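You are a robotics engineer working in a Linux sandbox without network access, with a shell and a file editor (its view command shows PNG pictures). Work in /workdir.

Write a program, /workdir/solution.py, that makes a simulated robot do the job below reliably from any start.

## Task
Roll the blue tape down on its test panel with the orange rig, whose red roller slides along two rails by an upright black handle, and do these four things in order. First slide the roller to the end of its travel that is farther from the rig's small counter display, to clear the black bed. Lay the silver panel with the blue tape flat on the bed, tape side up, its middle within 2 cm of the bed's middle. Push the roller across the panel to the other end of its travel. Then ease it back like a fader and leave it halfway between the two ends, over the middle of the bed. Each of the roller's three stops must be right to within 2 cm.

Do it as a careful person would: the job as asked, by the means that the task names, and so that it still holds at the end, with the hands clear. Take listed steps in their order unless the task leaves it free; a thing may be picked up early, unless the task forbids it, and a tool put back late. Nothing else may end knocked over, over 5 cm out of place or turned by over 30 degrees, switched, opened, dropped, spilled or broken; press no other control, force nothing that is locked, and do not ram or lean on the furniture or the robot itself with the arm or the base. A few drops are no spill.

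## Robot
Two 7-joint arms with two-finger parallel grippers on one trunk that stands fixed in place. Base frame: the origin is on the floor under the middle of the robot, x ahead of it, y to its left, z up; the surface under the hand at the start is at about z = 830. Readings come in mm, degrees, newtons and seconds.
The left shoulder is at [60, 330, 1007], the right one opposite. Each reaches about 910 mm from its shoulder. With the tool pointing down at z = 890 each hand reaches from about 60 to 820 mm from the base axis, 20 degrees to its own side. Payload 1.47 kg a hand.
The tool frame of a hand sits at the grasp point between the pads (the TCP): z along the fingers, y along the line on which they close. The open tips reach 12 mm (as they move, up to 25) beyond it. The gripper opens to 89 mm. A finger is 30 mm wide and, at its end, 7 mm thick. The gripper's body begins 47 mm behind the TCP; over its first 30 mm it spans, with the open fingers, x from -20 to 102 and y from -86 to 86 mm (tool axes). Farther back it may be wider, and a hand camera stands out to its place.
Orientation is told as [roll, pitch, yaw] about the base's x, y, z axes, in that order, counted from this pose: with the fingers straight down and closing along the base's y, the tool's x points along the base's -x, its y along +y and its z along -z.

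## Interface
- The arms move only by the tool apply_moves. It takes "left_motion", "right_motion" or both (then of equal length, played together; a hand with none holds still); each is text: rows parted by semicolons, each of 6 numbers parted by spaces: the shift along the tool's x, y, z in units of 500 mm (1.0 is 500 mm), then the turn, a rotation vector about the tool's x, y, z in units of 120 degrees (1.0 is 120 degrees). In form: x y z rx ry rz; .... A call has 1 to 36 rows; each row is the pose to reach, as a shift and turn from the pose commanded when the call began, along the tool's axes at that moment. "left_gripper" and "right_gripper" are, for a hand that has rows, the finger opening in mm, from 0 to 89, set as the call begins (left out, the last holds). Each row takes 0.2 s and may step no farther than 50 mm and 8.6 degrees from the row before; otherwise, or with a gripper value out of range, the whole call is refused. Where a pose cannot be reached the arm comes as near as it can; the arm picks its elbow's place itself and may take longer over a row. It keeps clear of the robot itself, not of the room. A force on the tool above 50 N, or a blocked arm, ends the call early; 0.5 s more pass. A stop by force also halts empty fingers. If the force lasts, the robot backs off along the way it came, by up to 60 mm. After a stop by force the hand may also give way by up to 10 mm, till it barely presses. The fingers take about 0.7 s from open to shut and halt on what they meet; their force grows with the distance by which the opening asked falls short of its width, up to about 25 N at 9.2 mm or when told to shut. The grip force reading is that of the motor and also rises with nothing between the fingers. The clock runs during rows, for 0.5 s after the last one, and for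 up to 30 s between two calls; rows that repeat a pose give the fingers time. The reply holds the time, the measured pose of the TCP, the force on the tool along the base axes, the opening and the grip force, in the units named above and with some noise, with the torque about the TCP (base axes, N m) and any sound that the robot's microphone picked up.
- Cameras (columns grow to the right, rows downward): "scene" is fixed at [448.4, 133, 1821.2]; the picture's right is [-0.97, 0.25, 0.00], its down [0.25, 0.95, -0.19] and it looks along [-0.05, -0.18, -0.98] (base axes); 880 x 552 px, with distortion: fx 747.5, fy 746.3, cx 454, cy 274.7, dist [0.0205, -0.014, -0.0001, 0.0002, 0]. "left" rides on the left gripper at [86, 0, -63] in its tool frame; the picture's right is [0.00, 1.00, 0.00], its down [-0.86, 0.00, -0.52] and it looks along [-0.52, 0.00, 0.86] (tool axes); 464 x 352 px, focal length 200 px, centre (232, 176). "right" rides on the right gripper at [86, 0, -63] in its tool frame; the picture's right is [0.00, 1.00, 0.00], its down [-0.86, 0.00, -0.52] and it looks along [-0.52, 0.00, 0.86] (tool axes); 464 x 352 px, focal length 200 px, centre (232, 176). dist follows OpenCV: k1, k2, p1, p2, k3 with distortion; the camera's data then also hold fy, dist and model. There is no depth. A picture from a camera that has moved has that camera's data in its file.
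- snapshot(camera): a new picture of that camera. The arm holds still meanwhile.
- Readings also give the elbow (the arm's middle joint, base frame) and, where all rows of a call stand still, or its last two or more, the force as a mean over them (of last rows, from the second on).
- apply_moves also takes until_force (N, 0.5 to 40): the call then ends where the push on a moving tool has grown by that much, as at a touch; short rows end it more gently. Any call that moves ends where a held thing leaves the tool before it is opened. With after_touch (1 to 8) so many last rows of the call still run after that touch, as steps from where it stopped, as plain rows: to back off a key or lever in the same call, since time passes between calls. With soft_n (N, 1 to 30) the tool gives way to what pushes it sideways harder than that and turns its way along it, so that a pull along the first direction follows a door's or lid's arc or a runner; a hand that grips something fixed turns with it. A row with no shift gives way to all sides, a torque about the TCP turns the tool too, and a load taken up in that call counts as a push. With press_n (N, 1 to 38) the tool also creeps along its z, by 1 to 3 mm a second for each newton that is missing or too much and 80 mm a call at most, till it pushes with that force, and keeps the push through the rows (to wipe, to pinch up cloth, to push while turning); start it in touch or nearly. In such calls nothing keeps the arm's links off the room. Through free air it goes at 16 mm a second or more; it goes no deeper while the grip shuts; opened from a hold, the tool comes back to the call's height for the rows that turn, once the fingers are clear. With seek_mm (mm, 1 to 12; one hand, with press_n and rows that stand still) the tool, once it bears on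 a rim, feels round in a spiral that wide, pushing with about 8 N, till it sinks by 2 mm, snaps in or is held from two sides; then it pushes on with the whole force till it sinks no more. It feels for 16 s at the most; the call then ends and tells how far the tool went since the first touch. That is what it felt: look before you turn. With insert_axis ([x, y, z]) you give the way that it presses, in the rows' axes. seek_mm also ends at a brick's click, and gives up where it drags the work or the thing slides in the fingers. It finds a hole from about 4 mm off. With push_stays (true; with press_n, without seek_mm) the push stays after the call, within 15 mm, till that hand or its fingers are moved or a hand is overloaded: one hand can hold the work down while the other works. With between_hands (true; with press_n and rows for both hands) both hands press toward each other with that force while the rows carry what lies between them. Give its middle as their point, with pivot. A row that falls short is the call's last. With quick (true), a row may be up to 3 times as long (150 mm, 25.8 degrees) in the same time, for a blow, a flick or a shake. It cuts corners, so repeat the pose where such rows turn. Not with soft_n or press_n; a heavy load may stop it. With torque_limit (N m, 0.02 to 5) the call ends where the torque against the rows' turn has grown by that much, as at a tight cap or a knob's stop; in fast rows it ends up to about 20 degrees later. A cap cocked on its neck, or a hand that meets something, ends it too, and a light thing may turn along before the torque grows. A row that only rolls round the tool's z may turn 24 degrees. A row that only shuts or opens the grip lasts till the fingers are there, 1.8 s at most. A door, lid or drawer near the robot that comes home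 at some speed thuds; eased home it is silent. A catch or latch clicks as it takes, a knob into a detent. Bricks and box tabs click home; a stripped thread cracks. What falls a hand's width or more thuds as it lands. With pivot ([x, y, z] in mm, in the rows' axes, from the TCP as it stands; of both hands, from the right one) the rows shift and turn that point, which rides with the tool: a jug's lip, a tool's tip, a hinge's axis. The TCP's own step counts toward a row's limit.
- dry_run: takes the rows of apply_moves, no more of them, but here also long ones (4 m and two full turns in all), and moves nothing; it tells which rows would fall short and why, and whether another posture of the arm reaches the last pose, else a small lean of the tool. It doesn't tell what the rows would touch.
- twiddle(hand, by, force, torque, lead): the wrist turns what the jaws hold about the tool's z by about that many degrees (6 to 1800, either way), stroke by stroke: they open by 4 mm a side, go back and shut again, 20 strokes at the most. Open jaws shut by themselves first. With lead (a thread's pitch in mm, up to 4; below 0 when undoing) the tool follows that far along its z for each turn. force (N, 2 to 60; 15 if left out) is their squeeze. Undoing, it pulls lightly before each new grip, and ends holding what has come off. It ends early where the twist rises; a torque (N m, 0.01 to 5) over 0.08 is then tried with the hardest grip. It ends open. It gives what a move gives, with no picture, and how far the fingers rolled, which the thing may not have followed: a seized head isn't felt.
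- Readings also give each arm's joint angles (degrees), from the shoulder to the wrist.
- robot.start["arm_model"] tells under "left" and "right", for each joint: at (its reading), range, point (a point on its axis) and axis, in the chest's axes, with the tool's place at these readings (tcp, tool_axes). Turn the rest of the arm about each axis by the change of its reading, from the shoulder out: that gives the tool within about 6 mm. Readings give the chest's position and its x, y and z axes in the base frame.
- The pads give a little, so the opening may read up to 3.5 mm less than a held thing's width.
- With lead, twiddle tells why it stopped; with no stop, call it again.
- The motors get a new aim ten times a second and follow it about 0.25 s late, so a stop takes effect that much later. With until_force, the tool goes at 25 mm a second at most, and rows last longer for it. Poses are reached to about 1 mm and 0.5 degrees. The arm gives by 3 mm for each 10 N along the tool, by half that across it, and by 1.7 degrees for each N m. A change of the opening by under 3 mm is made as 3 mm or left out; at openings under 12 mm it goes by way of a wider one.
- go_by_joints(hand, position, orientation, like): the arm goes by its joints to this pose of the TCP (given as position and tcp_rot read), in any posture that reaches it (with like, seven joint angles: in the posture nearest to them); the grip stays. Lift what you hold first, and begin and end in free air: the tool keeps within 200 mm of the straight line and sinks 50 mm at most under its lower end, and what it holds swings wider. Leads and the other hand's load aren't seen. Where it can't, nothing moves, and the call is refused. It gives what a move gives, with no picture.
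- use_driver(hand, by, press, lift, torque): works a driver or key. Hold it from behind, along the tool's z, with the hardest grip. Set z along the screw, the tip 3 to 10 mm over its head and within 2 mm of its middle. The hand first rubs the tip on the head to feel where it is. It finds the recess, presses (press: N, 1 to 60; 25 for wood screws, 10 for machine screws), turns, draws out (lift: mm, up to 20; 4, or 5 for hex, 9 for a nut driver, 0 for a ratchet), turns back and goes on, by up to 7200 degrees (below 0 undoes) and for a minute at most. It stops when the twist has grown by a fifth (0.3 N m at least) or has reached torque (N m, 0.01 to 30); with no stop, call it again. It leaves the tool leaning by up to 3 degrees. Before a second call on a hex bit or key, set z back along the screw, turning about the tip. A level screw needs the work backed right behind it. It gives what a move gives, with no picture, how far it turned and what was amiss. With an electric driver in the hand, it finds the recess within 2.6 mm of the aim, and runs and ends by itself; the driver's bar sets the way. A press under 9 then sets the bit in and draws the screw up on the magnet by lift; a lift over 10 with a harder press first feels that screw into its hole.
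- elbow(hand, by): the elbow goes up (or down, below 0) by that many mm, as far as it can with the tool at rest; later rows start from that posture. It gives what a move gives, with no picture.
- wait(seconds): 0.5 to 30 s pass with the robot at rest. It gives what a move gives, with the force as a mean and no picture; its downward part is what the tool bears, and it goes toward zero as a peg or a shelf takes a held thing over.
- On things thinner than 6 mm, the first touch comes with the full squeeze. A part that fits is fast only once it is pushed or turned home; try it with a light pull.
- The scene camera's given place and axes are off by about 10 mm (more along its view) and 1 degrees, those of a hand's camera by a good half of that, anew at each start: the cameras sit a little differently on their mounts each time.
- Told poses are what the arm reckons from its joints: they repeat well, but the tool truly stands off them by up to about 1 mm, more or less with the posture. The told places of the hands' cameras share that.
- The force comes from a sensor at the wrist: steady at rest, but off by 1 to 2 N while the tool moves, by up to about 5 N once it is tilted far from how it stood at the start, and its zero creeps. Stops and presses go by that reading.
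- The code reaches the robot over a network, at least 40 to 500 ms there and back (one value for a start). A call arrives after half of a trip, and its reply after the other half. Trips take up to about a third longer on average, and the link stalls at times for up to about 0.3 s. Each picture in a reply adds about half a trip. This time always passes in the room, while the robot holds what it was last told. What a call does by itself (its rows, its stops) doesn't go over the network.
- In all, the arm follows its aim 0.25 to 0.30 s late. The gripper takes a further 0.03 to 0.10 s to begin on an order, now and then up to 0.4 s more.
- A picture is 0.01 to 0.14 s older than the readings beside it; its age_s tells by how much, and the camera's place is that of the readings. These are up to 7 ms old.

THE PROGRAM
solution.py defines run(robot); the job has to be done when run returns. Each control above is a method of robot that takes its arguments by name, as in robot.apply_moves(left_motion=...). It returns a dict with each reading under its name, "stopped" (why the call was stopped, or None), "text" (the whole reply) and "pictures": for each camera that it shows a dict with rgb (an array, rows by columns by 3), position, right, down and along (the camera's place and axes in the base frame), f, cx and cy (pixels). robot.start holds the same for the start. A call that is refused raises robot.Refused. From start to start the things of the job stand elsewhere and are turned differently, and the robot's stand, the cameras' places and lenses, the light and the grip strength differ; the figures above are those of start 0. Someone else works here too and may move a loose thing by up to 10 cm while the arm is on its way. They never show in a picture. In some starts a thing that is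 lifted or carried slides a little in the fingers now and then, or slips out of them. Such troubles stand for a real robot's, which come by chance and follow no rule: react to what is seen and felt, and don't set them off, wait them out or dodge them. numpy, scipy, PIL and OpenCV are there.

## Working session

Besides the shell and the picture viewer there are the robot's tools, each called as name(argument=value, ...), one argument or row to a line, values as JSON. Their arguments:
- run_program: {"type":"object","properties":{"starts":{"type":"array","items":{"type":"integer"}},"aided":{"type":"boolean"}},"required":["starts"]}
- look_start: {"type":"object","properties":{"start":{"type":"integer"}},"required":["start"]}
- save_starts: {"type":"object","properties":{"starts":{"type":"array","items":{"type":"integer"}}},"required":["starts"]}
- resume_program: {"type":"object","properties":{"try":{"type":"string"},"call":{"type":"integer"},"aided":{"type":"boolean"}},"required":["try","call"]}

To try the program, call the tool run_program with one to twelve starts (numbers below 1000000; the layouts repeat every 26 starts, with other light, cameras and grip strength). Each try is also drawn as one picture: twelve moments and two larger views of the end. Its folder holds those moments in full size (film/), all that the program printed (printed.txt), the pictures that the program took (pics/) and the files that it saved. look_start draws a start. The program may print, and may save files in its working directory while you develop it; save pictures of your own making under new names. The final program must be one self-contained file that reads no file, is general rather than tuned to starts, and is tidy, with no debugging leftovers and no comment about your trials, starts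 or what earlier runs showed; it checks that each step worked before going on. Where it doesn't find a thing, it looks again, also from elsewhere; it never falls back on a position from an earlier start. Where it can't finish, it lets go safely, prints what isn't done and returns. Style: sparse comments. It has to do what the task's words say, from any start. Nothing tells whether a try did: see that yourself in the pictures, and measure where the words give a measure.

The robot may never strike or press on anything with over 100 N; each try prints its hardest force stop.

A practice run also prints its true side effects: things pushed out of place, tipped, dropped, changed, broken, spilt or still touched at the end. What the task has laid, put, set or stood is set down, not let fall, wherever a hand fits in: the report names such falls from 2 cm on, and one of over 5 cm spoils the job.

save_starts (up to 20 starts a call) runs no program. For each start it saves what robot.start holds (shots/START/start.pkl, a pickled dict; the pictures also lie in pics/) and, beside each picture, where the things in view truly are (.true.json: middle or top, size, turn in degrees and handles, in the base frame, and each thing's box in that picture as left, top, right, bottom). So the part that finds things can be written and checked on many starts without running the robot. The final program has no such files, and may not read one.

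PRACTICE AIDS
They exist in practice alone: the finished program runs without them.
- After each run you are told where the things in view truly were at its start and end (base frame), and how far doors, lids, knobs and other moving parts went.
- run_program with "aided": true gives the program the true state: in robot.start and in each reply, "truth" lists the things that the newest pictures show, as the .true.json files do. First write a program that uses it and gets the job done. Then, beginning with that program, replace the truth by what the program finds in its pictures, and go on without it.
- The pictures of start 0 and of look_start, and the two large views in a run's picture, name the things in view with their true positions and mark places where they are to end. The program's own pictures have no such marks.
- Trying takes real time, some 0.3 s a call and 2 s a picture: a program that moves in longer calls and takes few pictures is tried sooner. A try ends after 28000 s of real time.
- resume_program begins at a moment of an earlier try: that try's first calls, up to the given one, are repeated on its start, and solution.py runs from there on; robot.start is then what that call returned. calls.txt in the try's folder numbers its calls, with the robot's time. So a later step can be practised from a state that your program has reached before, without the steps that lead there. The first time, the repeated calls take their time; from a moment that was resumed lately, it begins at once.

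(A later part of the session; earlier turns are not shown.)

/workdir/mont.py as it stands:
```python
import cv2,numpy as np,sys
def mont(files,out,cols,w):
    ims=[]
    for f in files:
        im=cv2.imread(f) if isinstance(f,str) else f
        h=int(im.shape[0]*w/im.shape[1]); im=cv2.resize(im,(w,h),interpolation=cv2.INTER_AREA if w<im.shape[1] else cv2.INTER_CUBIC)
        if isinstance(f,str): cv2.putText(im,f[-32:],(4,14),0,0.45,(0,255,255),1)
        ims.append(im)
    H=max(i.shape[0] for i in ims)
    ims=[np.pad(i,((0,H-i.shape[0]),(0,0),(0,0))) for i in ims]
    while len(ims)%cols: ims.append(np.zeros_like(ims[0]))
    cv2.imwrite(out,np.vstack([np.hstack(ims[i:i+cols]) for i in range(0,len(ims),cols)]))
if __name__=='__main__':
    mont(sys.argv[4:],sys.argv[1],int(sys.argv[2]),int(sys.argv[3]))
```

View /workdir/my/z1.png

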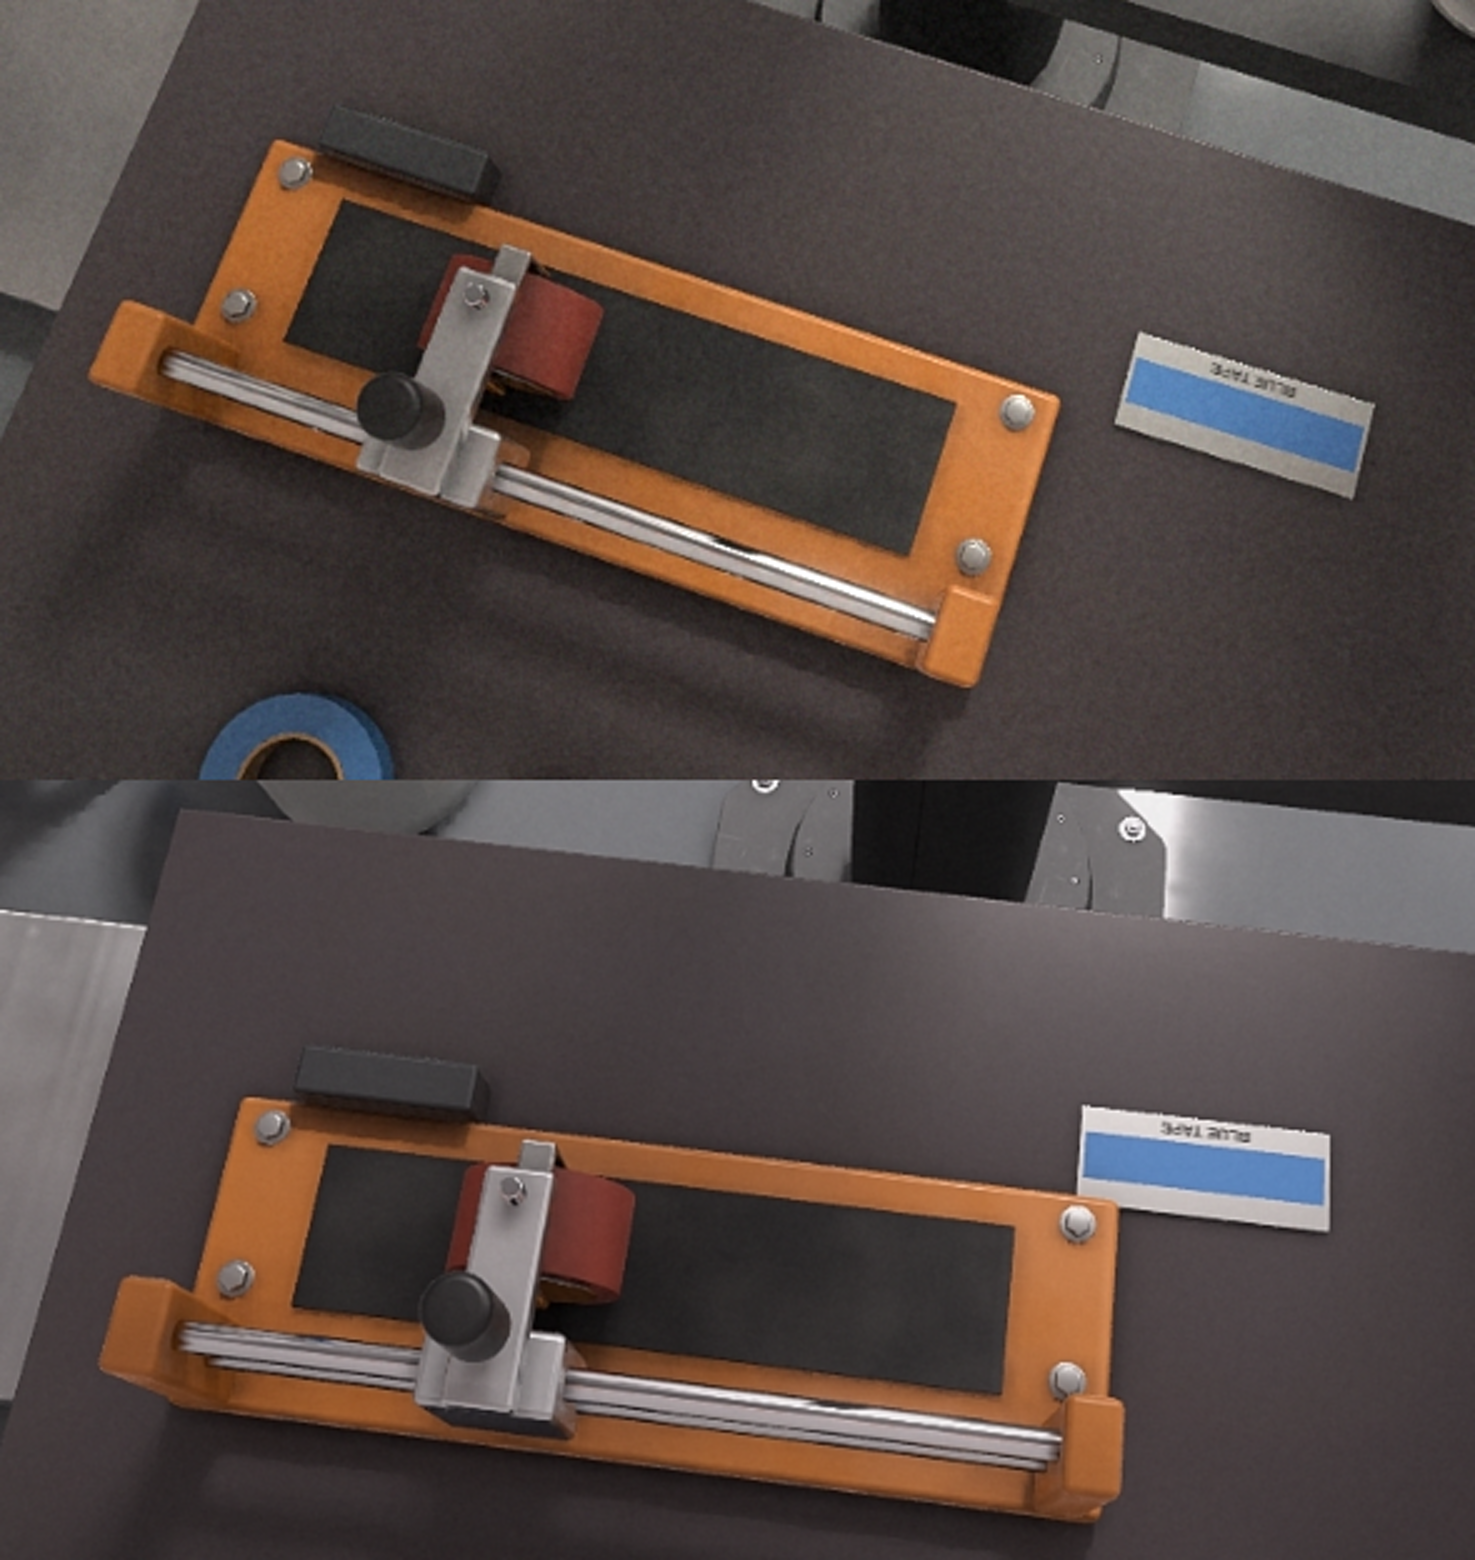

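View /workdir/my/z2.png

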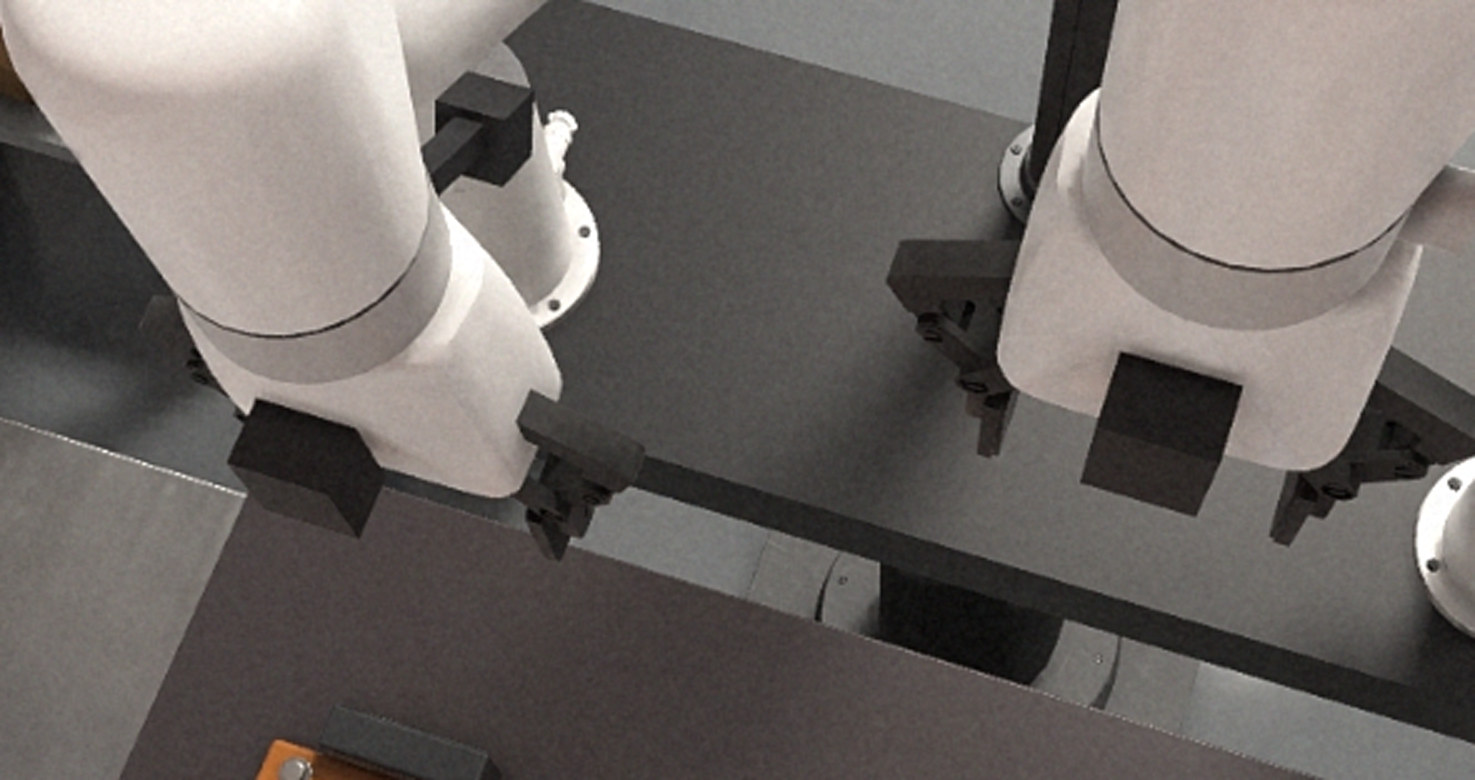

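```bash
cd /workdir; cat > lib_explore.py <<'E'
import numpy as np, cv2, pickle
from scipy.spatial.transform import Rotation as Rot
R0=np.diag([-1.,1,-1])
def orient(roll=0,pitch=0,yaw=0): return Rot.from_euler('xyz',[roll,pitch,yaw],degrees=True).as_matrix()@R0
class B:
    def __init__(s,robot): s.r=robot; s.last=robot.start; s.n=0
    def pose(s,h): return np.array(s.last[h+'_position'],float),orient(*s.last[h+'_tcp_rot'])
    def rows(s,h,p,R,step=40,hold=0):
        p0,Ra=s.pose(h); R=Ra if R is None else R
        d=Ra.T@(np.array(p,float)-p0); w=np.degrees(Rot.from_matrix(Ra.T@R).as_rotvec())
        n=max(1,int(np.ceil(np.linalg.norm(d)/step)),int(np.ceil(np.linalg.norm(w)/8)))
        fr=[(i+1)/n for i in range(n)]+[1]*hold
        return '; '.join(' '.join('%.5f'%v for v in np.r_[d*f/500,w*f/120]) for f in fr)
    def go(s,h,p,R=None,grip=None,step=40,hold=0,**kw):
        a={h+'_motion':s.rows(h,p,R,step,hold)}
        if grip is not None: a[h+'_gripper']=grip
        s.last=s.r.apply_moves(**a,**kw); s.show(h); return s.last
    def show(s,h):
        l=s.last
        print(h,l['t'],l[h+'_position'],l[h+'_tcp_rot'],'F',l[h+'_ft_force'],'T',l[h+'_wrist_torque'],'w',l[h+'_grip_width'],l[h+'_finger_force'],'J',l[h+'_joint angles'],l['stopped'],list(l.get('pictures',{})))
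    def snap(s,c):
        r=s.r.snapshot(camera=c); s.n+=1
        return r['pictures'][c]
E
cat lib_explore.py > solution.py; cat >> solution.py <<'E'
def run(robot):
    b=B(robot)
    print(robot.start.get('truth'))
    b.go('left',[380,250,1200],orient())
    print(b.last['text'])
    r=robot.snapshot(camera='left'); print(r.keys(), r['text'])
    b.go('right',[430,-130,1100],orient()); b.snap('right')
    b.go('right',[330,-130,950],orient(pitch=-30)); b.snap('right')
    b.go('right',[330,-130,950],orient(pitch=-50)); b.snap('right')
    b.go('right',[400,-130,1120],orient(pitch=0))
    b.go('right',[560,-130,1150],orient(pitch=31)); b.snap('right')
    b.go('right',[560,-250,1150],orient(pitch=31)); b.snap('right')
    b.go('right',[400,-300,1150],orient()); 
    b.go('left',[530,230,930],orient(yaw=-90)); b.snap('left')
    b.go('left',[590,230,930],orient(yaw=-90,pitch=-20)); b.snap('left')
    b.go('left',[400,300,1100],orient(yaw=0))
    b.go('right',[400,-150,1050],orient(yaw=0))
    b.go('left',[400,200,1050],orient(yaw=-90),grip=50)
    b.go('right',[400,-50,1050],orient(yaw=90,pitch=-59)); b.snap('right')
    b.go('left',[400,200,1050],orient(yaw=-90),grip=60,hold=3); b.snap('right')
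    b.go('left',[400,200,1050],orient(yaw=-90),grip=89,hold=3); b.snap('right')
E
```

```text
(no output)
```

run_program(
  starts=[0],
  aided=true,
)

```text
start 0: the program ran to its end; ended at 33 s after 27 calls; force stops 0; side effects: none; picture: runs/003_start0/film.png
truly, at the start (base frame, mm): roll-down rig handle middle [593.0, -180.0, 947.0], slid to 170.0 (shut 0.0, open 240.0); taped test panel middle [434.0, 169.0, 831.0], turned -89.0 degrees; roll-down rig bed top [530.0, -130.0, 855.0], turned -90.0 degrees; roll-down rig fork middle [530.0, -180.0, 937.0], slid to -0.0 (shut 0.0, open 12.0); roll-down rig roller middle [530.0, -180.0, 897.0], turned to -0.0 degrees (shut 0.0, open 360.0)
truly, at the end (base frame, mm): roll-down rig handle middle [593.0, -180.0, 947.0], slid to 170.0 (shut 0.0, open 240.0); taped test panel middle [434.0, 169.0, 831.0], turned -89.0 degrees; roll-down rig bed top [530.0, -130.0, 855.0], turned -90.0 degrees; roll-down rig fork middle [530.0, -180.0, 937.0], slid to -0.0 (shut 0.0, open 12.0); roll-down rig roller middle [530.0, -180.0, 897.0], turned to -0.0 degrees (shut 0.0, open 360.0); taped test panel middle [543.0, 500.0, 831.0], turned -90.0 degrees; tape dispenser middle [750.0, 270.0, 866.0], turned -82.0 degrees; tape roll middle [770.0, -80.0, 842.0], turned -90.0 degrees; tape roll middle [770.0, 50.0, 842.0], turned -95.0 degrees; taped test panel middle [643.0, 500.0, 831.0], turned -90.0 degrees; tape roll middle [770.0, -210.0, 842.0], turned -85.0 degrees
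truly, parts that move: roll-down rig handle slides from 0 (shut) to 240 (open) mm: 170 at the start, 170 to 170 on the way, 170 at the end; roll-down rig fork slides from 0 (shut) to 12 (open) mm: -0 at the start, -0 to -0 on the way, -0 at the end; roll-down rig roller turns from 0 (shut) to 360 (open) degrees: -0 at the start, -0 to -0 on the way, -0 at the end; second goods-in bench drawer slides from 0 (shut) to 360 (open) mm: 0 at the start, 0 to 0 on the way, 0 at the end; first goods-in bench drawer slides from 0 (shut) to 360 (open) mm: 0 at the start, 0 to 0 on the way, 0 at the end; bench vice jaw slides from 0 (shut) to 80 (open) mm: 0 at the start, 0 to 0 on the way, 0 at the end
text', 'taken', 'truth', 'pictures']) taken
right 4.3 [429.9, -130.8, 1099.8] [0.0, 0.1, -0.1] F [0.0, -0.3, 0.2] T [0.02, -0.02, -0.01] w 88.9 0.1 J [71.3, -14.2, -37.1, 106.6, -8.5, 84.9, -144.1] None []
right 6.0 [330.0, -129.9, 949.2] [-0.1, -30.2, 0.0] F [-0.1, -0.9, -0.1] T [0.09, -0.01, 0.07] w 88.9 0.1 J [60.4, -42.0, -12.6, 161.6, -44.1, 47.5, -103.2] None []
right 7.3 [330.4, -130.0, 950.3] [0.4, -50.1, -0.1] F [-0.7, -0.9, -0.2] T [0.07, -0.05, 0.1] w 88.9 0.0 J [51.6, -45.6, 2.0, 170.3, -65.1, 40.8, -80.1] None []
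right 9.4 [400.7, -129.0, 1120.0] [0.1, 0.3, 0.0] F [0.1, -0.2, -0.1] T [0.01, 0.02, -0.01] w 88.9 0.0 J [69.9, -18.4, -32.0, 107.2, -9.4, 88.7, -140.5] None []
right 11.3 [517.6, -130.0, 1141.7] [-0.2, 22.7, -0.1] F [-0.3, 0.5, -0.2] T [-0.07, -0.05, 0.03] w 88.9 0.0 J [29.4, 43.3, -38.3, 25.8, 34.5, 136.9, -163.9] None []
right 12.8 [519.5, -139.8, 1142.4] [-0.2, 23.2, -0.1] F [-0.6, 0.5, -0.1] T [-0.08, -0.08, 0.02] w 88.9 0.2 J [24.3, 43.5, -25.0, 23.2, 26.4, 137.3, -161.7] None []
right 15.0 [399.7, -299.6, 1149.5] [0.2, -0.1, -0.1] F [-0.4, 0.2, -0.4] T [-0.03, -0.05, 0.0] w 88.9 0.0 J [52.4, -30.7, -32.0, 109.7, -15.6, 96.6, -157.7] None []
left 18.3 [488.4, 237.5, 1004.2] [0.0, 0.0, -65.2] F [0.1, -0.3, 0.1] T [0.04, 0.02, 0.01] w 88.9 0.1 J [147.9, -106.4, -35.3, 110.1, -89.4, 146.3, -175.3] None []
left 20.0 [488.7, 236.5, 1003.9] [0.0, 0.0, -65.2] F [0.0, -0.3, 0.2] T [0.04, 0.0, -0.01] w 88.9 0.1 J [147.9, -106.3, -35.4, 110.1, -89.4, 146.2, -175.2] None []
left 22.5 [399.6, 300.3, 1100.0] [0.3, 0.0, 0.4] F [0.3, -0.2, -0.1] T [0.03, 0.05, 0.0] w 88.9 0.0 J [130.1, -89.0, -33.0, 110.7, -60.3, 141.4, -103.9] None []
right 24.1 [399.1, -150.8, 1050.4] [-0.3, -0.2, 0.3] F [-0.6, 0.2, 0.2] T [-0.04, -0.08, 0.0] w 88.9 0.0 J [57.6, -20.7, -24.8, 121.8, -9.1, 77.3, -144.0] None []
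left 27.2 [400.6, 199.6, 1049.9] [-0.2, -0.2, -90.4] F [0.2, -0.2, 0.0] T [0.03, 0.03, 0.0] w 49.9 0.1 J [158.6, -104.2, -26.4, 114.2, -72.8, 153.0, -175.7] None []
right 30.2 [400.1, -61.9, 1049.8] [9.1, -52.3, 71.7] F [-1.3, -0.7, 0.2] T [0.0, -0.09, -0.15] w 88.9 0.1 J [123.5, -116.1, -56.2, 141.3, -78.7, 78.2, -175.5] None []
left 31.7 [400.1, 199.4, 1050.2] [-0.1, -0.2, -89.8] F [0.0, -0.2, 0.2] T [0.03, 0.01, 0.0] w 60.1 0.1 J [158.5, -104.1, -26.6, 114.2, -72.6, 152.8, -175.1] None []
left 33.2 [400.1, 199.5, 1050.1] [0.0, 0.3, -89.8] F [-0.2, 0.0, 0.0] T [0.0, -0.02, 0.0] w 88.9 0.1 J [158.5, -103.8, -26.8, 114.2, -72.7, 153.0, -175.1] None []
```

```bash
cd /workdir; ls runs/003_start0 runs/003_start0/pics; head -30 runs/003_start0/printed.txt; cat runs/003_start0/calls.txt | cut -c1-200; python3 mont.py my/m1.png 3 660 runs/003_start0/pics/0*[0-9]_{right,left}.png
```

```text
runs/003_start0:
calls.txt
film
film.png
pics
printed.txt
solution.py

runs/003_start0/pics:
000_left.json
000_left.png
000_right.json
000_right.png
000_scene.json
000_scene.png
002_left.json
002_left.png
004_right.json
004_right.png
007_right.json
007_right.png
009_right.json
009_right.png
013_right.json
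013_right.png
015_right.json
015_right.png
019_left.json
019_left.png
021_left.json
021_left.png
028_right.json
028_right.png
030_right.json
030_right.png
032_right.json
032_right.png
[{'name': 'roll-down rig handle', 'centre': [593.0, -180.0, 947.0], 'handles': [[590.0, -180.0, 1030.0]], 'moves': 'slides', 'axis': [0.0, -1.0, 0.0], 'now': 170.0, 'shut_open': [0.0, 240.0]}, {'name': 'taped test panel', 'centre': [434.0, 169.0, 831.0], 'size': [125.0, 50.0, 3.0], 'yaw': -89.0, 'tilt': 0, 'foot_top_z': [830.0, 833.0]}, {'name': 'roll-down rig bed', 'top': [530.0, -130.0, 855.0], 'size': [132.0, 64.0], 'yaw': -90.0}, {'name': 'roll-down rig fork', 'centre': [530.0, -180.0, 937.0], 'moves': 'slides', 'axis': [0.0, 0.0, 1.0], 'now': -0.0, 'shut_open': [0.0, 12.0]}, {'name': 'roll-down rig roller', 'centre': [530.0, -180.0, 897.0], 'moves': 'turns', 'axis': [1.0, 0.0, 0.0], 'pivot': [530.0, -180.0, 897.0], 'now': -0.0, 'shut_open': [0.0, 360.0]}]
left 2.4 [380.5, 249.3, 1199.5] [-0.1, 0.0, -0.1] F [0.0, -0.1, 0.3] T [0.0, 0.0, 0.0] w 88.9 0.1 J [20.8, -22.7, -4.6, 100.3, -1.7, 102.2, -164.0] None []
t: 2.4
left_position: [380.5, 249.3, 1199.5]
left_tcp_rot: [-0.1, 0.0, -0.1]
left_ft_force: [0.0, -0.1, 0.3]
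left_wrist_torque: [0.0, 0.0, 0.0]
left_grip_width: 88.9
left_finger_force: 0.1
left_joint angles: [20.8, -22.7, -4.6, 100.3, -1.7, 102.2, -164.0]
left_elbow: [1.0, 357.1, 1297.9]
right_position: [317.6, -229.0, 1239.9]
right_tcp_rot: [0.1, 0.0, 0.0]
right_ft_force: [0.0, 0.0, 0.2]
right_wrist_torque: [0.0, 0.0, 0.0]
right_grip_width: 88.9
right_finger_force: 0.1
right_joint angles: [68.6, -33.4, -24.8, 96.0, -14.6, 114.1, -138.6]
right_elbow: [36.1, -451.0, 1277.7]
left joints allow a turn about the tool's z of: [10.0, -360.0]
chest position: [-0.2, -0.1, 1007.1]
chest axes: [[1.0, 0.0, 0.0], [0.0, 1.0, 0.0], [0.0, 0.0, 1.0]]
dict_keys(['stopped', 'text', 'taken', 'truth', 'pictures']) taken
right 4.3 [429.9, -130.8, 1099.8] [0.0, 0.1, -0.1] F [0.0, -0.3, 0.2] T [0.02, -0.02, -0.01] w 88.9 0.1 J [71.3, -14.2, -37.1, 106.6, -8.5, 84.9, -144.1] None []
right 6.0 [330.0, -129.9, 949.2] [-0.1, -30.2, 0.0] F [-0.1, -0.9, -0.1] T [0.09, -0.01, 0.07] w 88.9 0.1 J [60.4, -42.0, -12.6, 161.6, -44.1, 47.5, -103.2] None []
right 7.3 [330.4, -130.0, 950.3] [0.4, -50.1, -0.1] F [-0.7, -0.9, -0.2] T [0.07, -0.05, 0.1] w 88.9 0.0 J [51.6, -45.6, 2.0, 170.3, -65.1, 40.8, -80.1] None []
right 9.4 [400.7, -129.0, 1120.0] [0.1, 0.3, 0.0] F [0.1, -0.2, -0.1] T [0.01, 0.02, -0.01] w 88.9 0.0 J [69.9, -18.4, -32.0, 107.2, -9.4, 88.7, -140.5] None []
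right 11.3 [517.6, -130.0, 1141.7] [-0.2, 22.7, -0.1] F [-0.3, 0.5, -0.2] T [-0.07, -0.05, 0.03] w 88.9 0.0 J [29.4, 43.3, -38.3, 25.8, 34.5, 136.9, -163.9] None []
right 12.8 [519.5, -139.8, 1142.4] [-0.2, 23.2, -0.1] F [-0.6, 0.5, -0.1] T [-0.08, -0.08, 0.02] w 88.9 0.2 J [24.3, 43.5, -25.0, 23.2, 26.4, 137.3, -161.7] None []
right 15.0 [399.7, -299.6, 1149.5] [0.2, -0.1, -0.1] F [-0.4, 0.2, -0.4] T [-0.03, -0.05, 0.0] w 88.9 0.0 J [52.4, -30.7, -32.0, 109.7, -15.6, 96.6, -157.7] None []
1 2.4 s apply_moves
2 2.5 s snapshot
3 4.3 s apply_moves
4 4.3 s snapshot
5 6.0 s apply_moves
6 6.0 s snapshot
7 7.3 s apply_moves
8 7.3 s snapshot
9 9.4 s apply_moves
10 11.3 s apply_moves
11 11.4 s snapshot
12 12.8 s apply_moves
13 12.9 s snapshot
14 15.0 s apply_moves
15 18.3 s apply_moves
16 18.3 s snapshot
17 20.0 s apply_moves
18 20.0 s snapshot
19 22.5 s apply_moves
20 24.1 s apply_moves
21 27.2 s apply_moves
22 30.2 s apply_moves
23 30.3 s snapshot
24 31.7 s apply_moves
25 31.8 s snapshot
26 33.2 s apply_moves
27 33.2 s snapshot
```

View /workdir/my/m1.png

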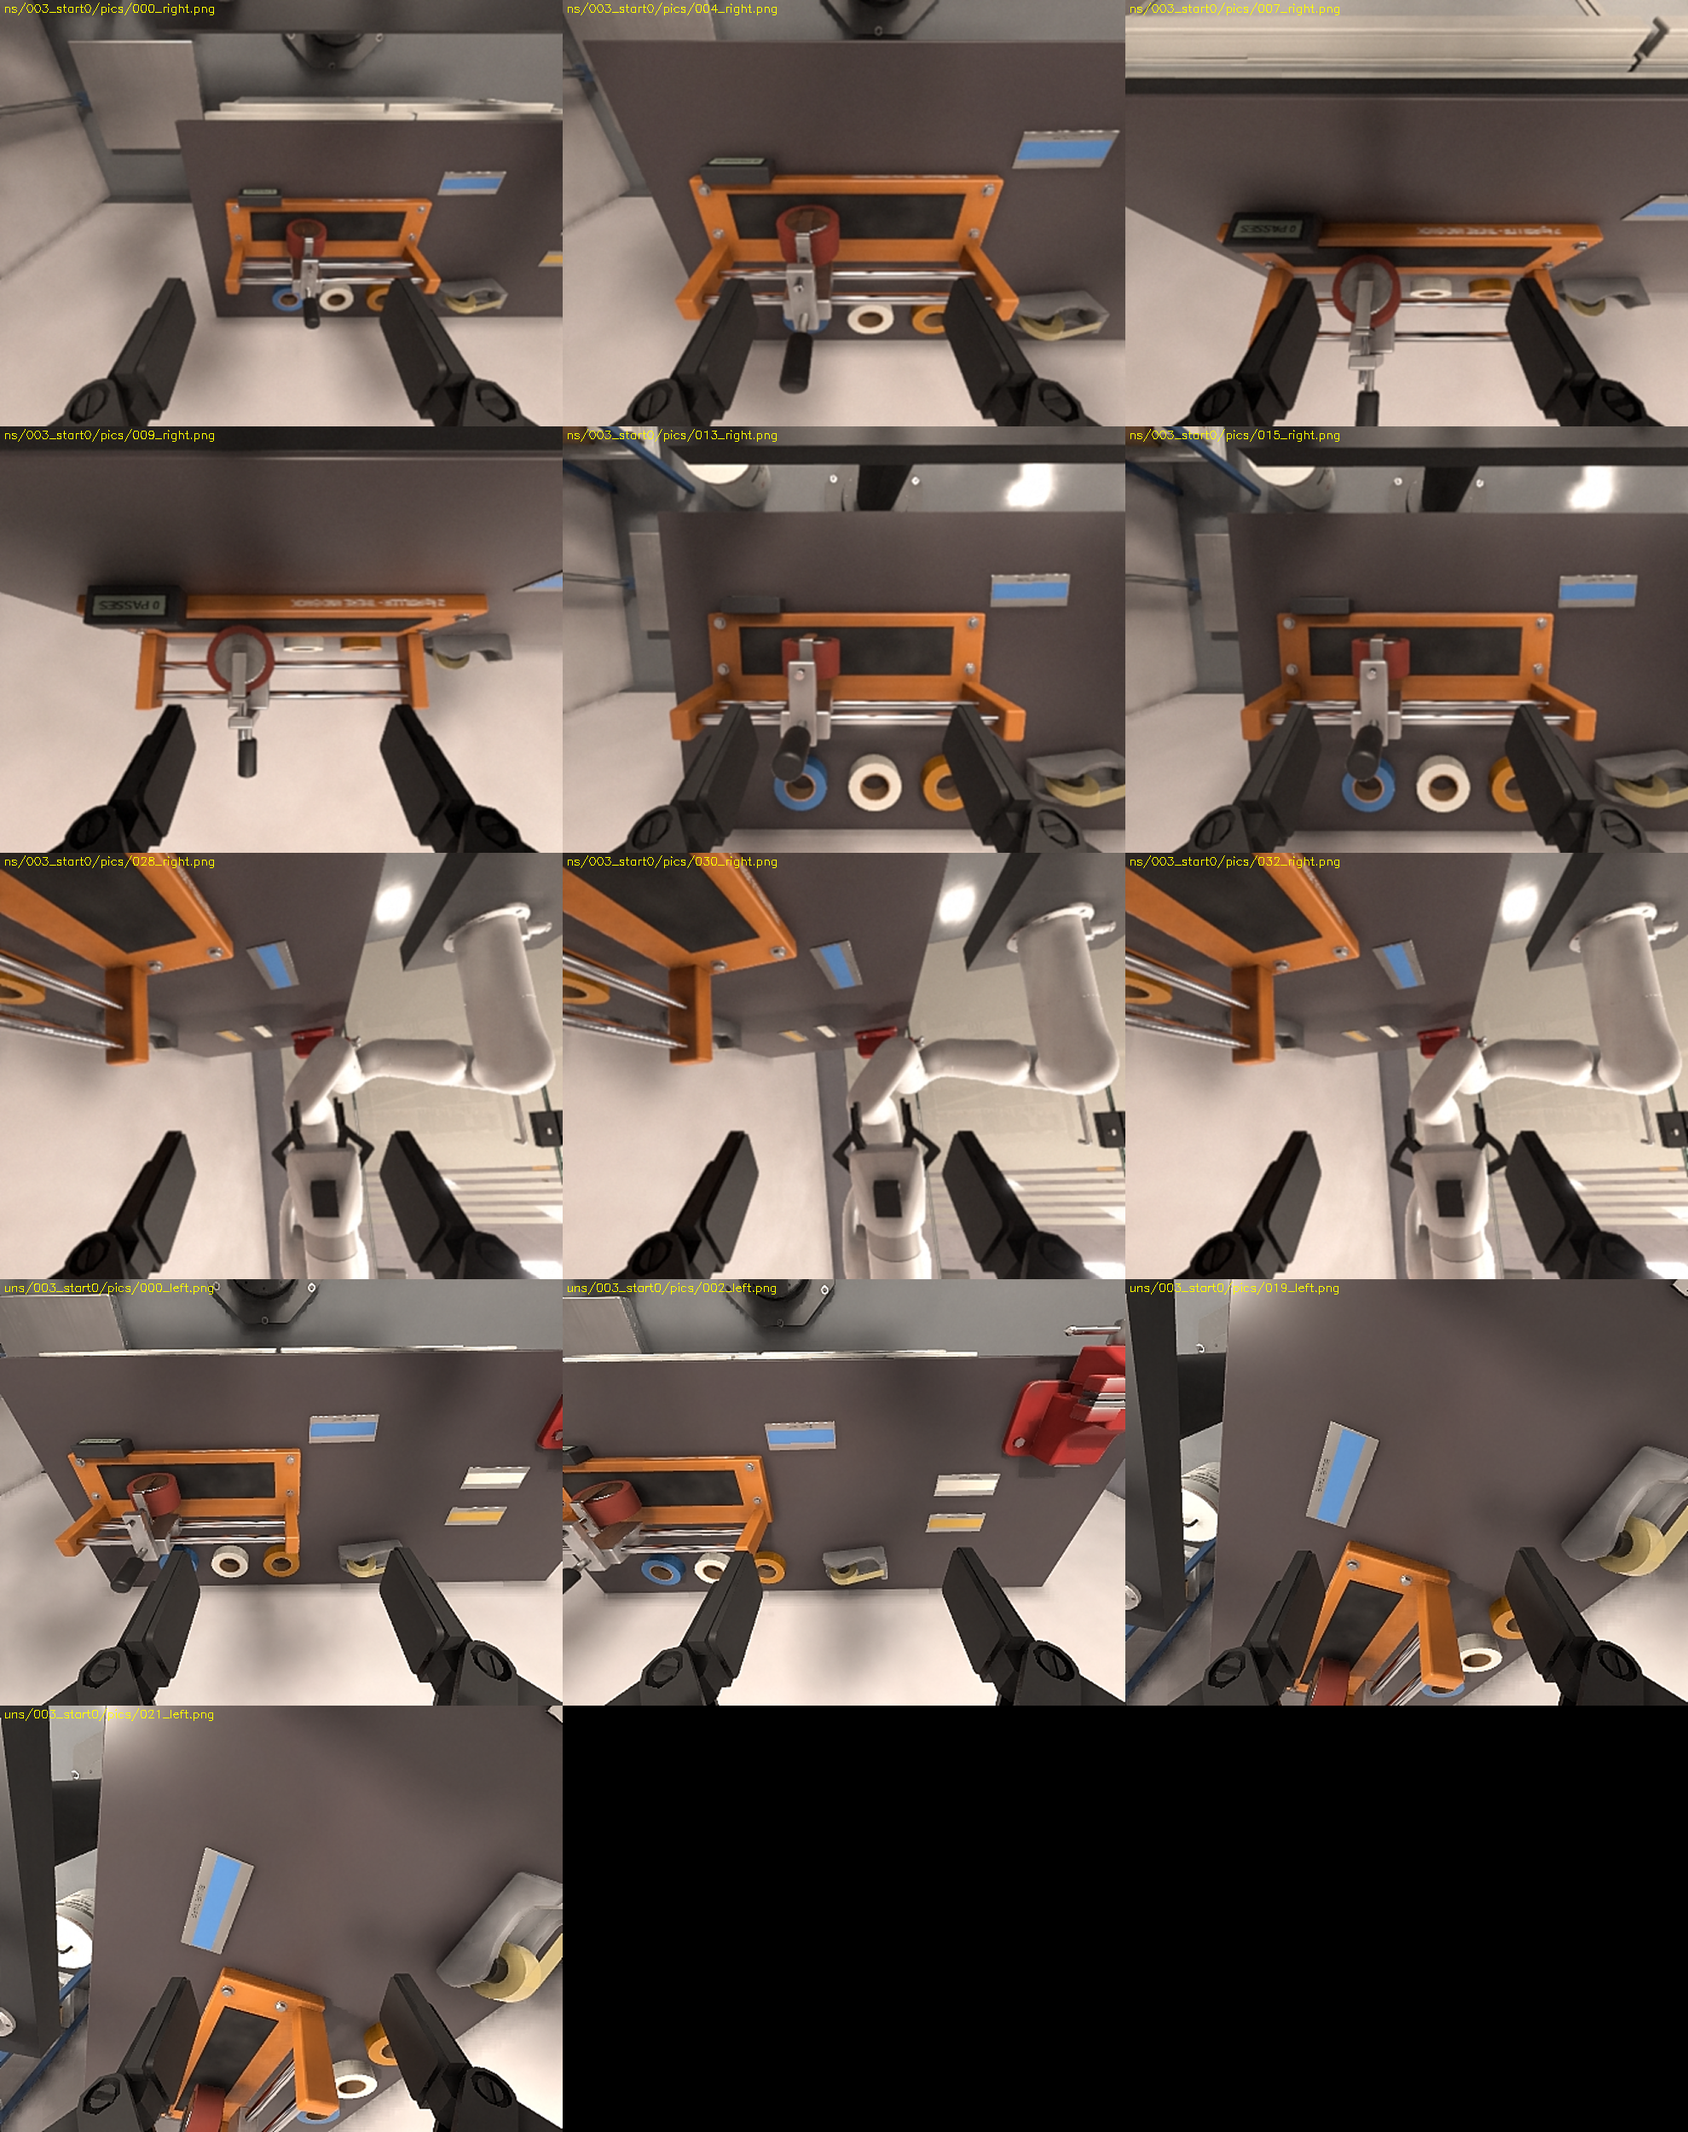

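```bash
cd /workdir; cat > zoom.py <<'E'
import cv2,sys,numpy as np
def zoom(f,x0,y0,x1,y1,k):
    im=cv2.imread(f)[y0:y1,x0:x1] if isinstance(f,str) else f[y0:y1,x0:x1]
    im=cv2.resize(im,None,fx=k,fy=k,interpolation=cv2.INTER_CUBIC)
    for x in range((x0+19)//20*20,x1,20):
        X=int((x-x0+.5)*k); cv2.line(im,(X,0),(X,8),(0,255,0),1); cv2.putText(im,str(x),(X-12,22),0,.4,(0,255,0),1)
    for y in range((y0+19)//20*20,y1,20):
        Y=int((y-y0+.5)*k); cv2.line(im,(0,Y),(8,Y),(0,255,0),1); cv2.putText(im,str(y),(10,Y+4),0,.4,(0,255,0),1)
    return im
if __name__=='__main__':
    cv2.imwrite(sys.argv[1],zoom(sys.argv[2],*map(int,sys.argv[3:8])))
E
cat > wire.py <<'E'
import cv2,json,numpy as np,sys
def load(f):
    c=json.load(open(f[:-4]+'.json')); c={k:(np.array(v) if isinstance(v,list) else v) for k,v in c.items()}; c['rgb']=cv2.imread(f)[...,::-1].copy(); return c
def proj(c,P):
    d=np.asarray(P,float)-c['position']; z=d@c['along']; x=d@c['right']/z; y=d@c['down']/z
    if 'dist' in c:
        k1,k2,p1,p2,k3=c['dist']; r=x*x+y*y; g=1+k1*r+k2*r*r+k3*r**3
        x,y=x*g+2*p1*x*y+p2*(r+2*x*x),y*g+p1*(r+2*y*y)+2*p2*x*y
    return np.stack([c['cx']+c['f']*x,c['cy']+c.get('fy',c['f'])*y],-1)
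E
P=runs/003_start0/pics; python3 -c "
from zoom import *
P='$P'
cv2.imwrite('my/z1.png',np.vstack([zoom(P+'/009_right.png',50,110,430,310,4),zoom(P+'/013_right.png',50,130,430,310,4)]))
cv2.imwrite('my/z2.png',np.hstack([zoom(P+'/028_right.png',200,180,340,330,5),zoom(P+'/030_right.png',200,180,340,330,5)]))
"; cat $P/009_right.json $P/013_right.json $P/028_right.json
```

```text
{"position": [227.1, -130.2, 924.3], "right": [-0.0039, 1.0, 0.0049], "down": [0.1517, -0.0042, 0.9884], "along": [0.9884, 0.0047, -0.1517], "f": 200.0, "cx": 232.0, "cy": 176.0, "age_s": 0.019}{"position": [462.9, -129.5, 1232.8], "right": [0.0001, 1.0, -0.0037], "down": [0.989, 0.0004, 0.148], "along": [0.148, -0.0036, -0.989], "f": 200.0, "cx": 232.0, "cy": 176.0, "age_s": 0.028}{"position": [377.8, -162.5, 1019.2], "right": [-0.977, 0.1911, 0.095], "down": [0.1133, 0.0868, 0.9898], "along": [0.1809, 0.9777, -0.1065], "f": 200.0, "cx": 232.0, "cy": 176.0, "age_s": 0.044}
```

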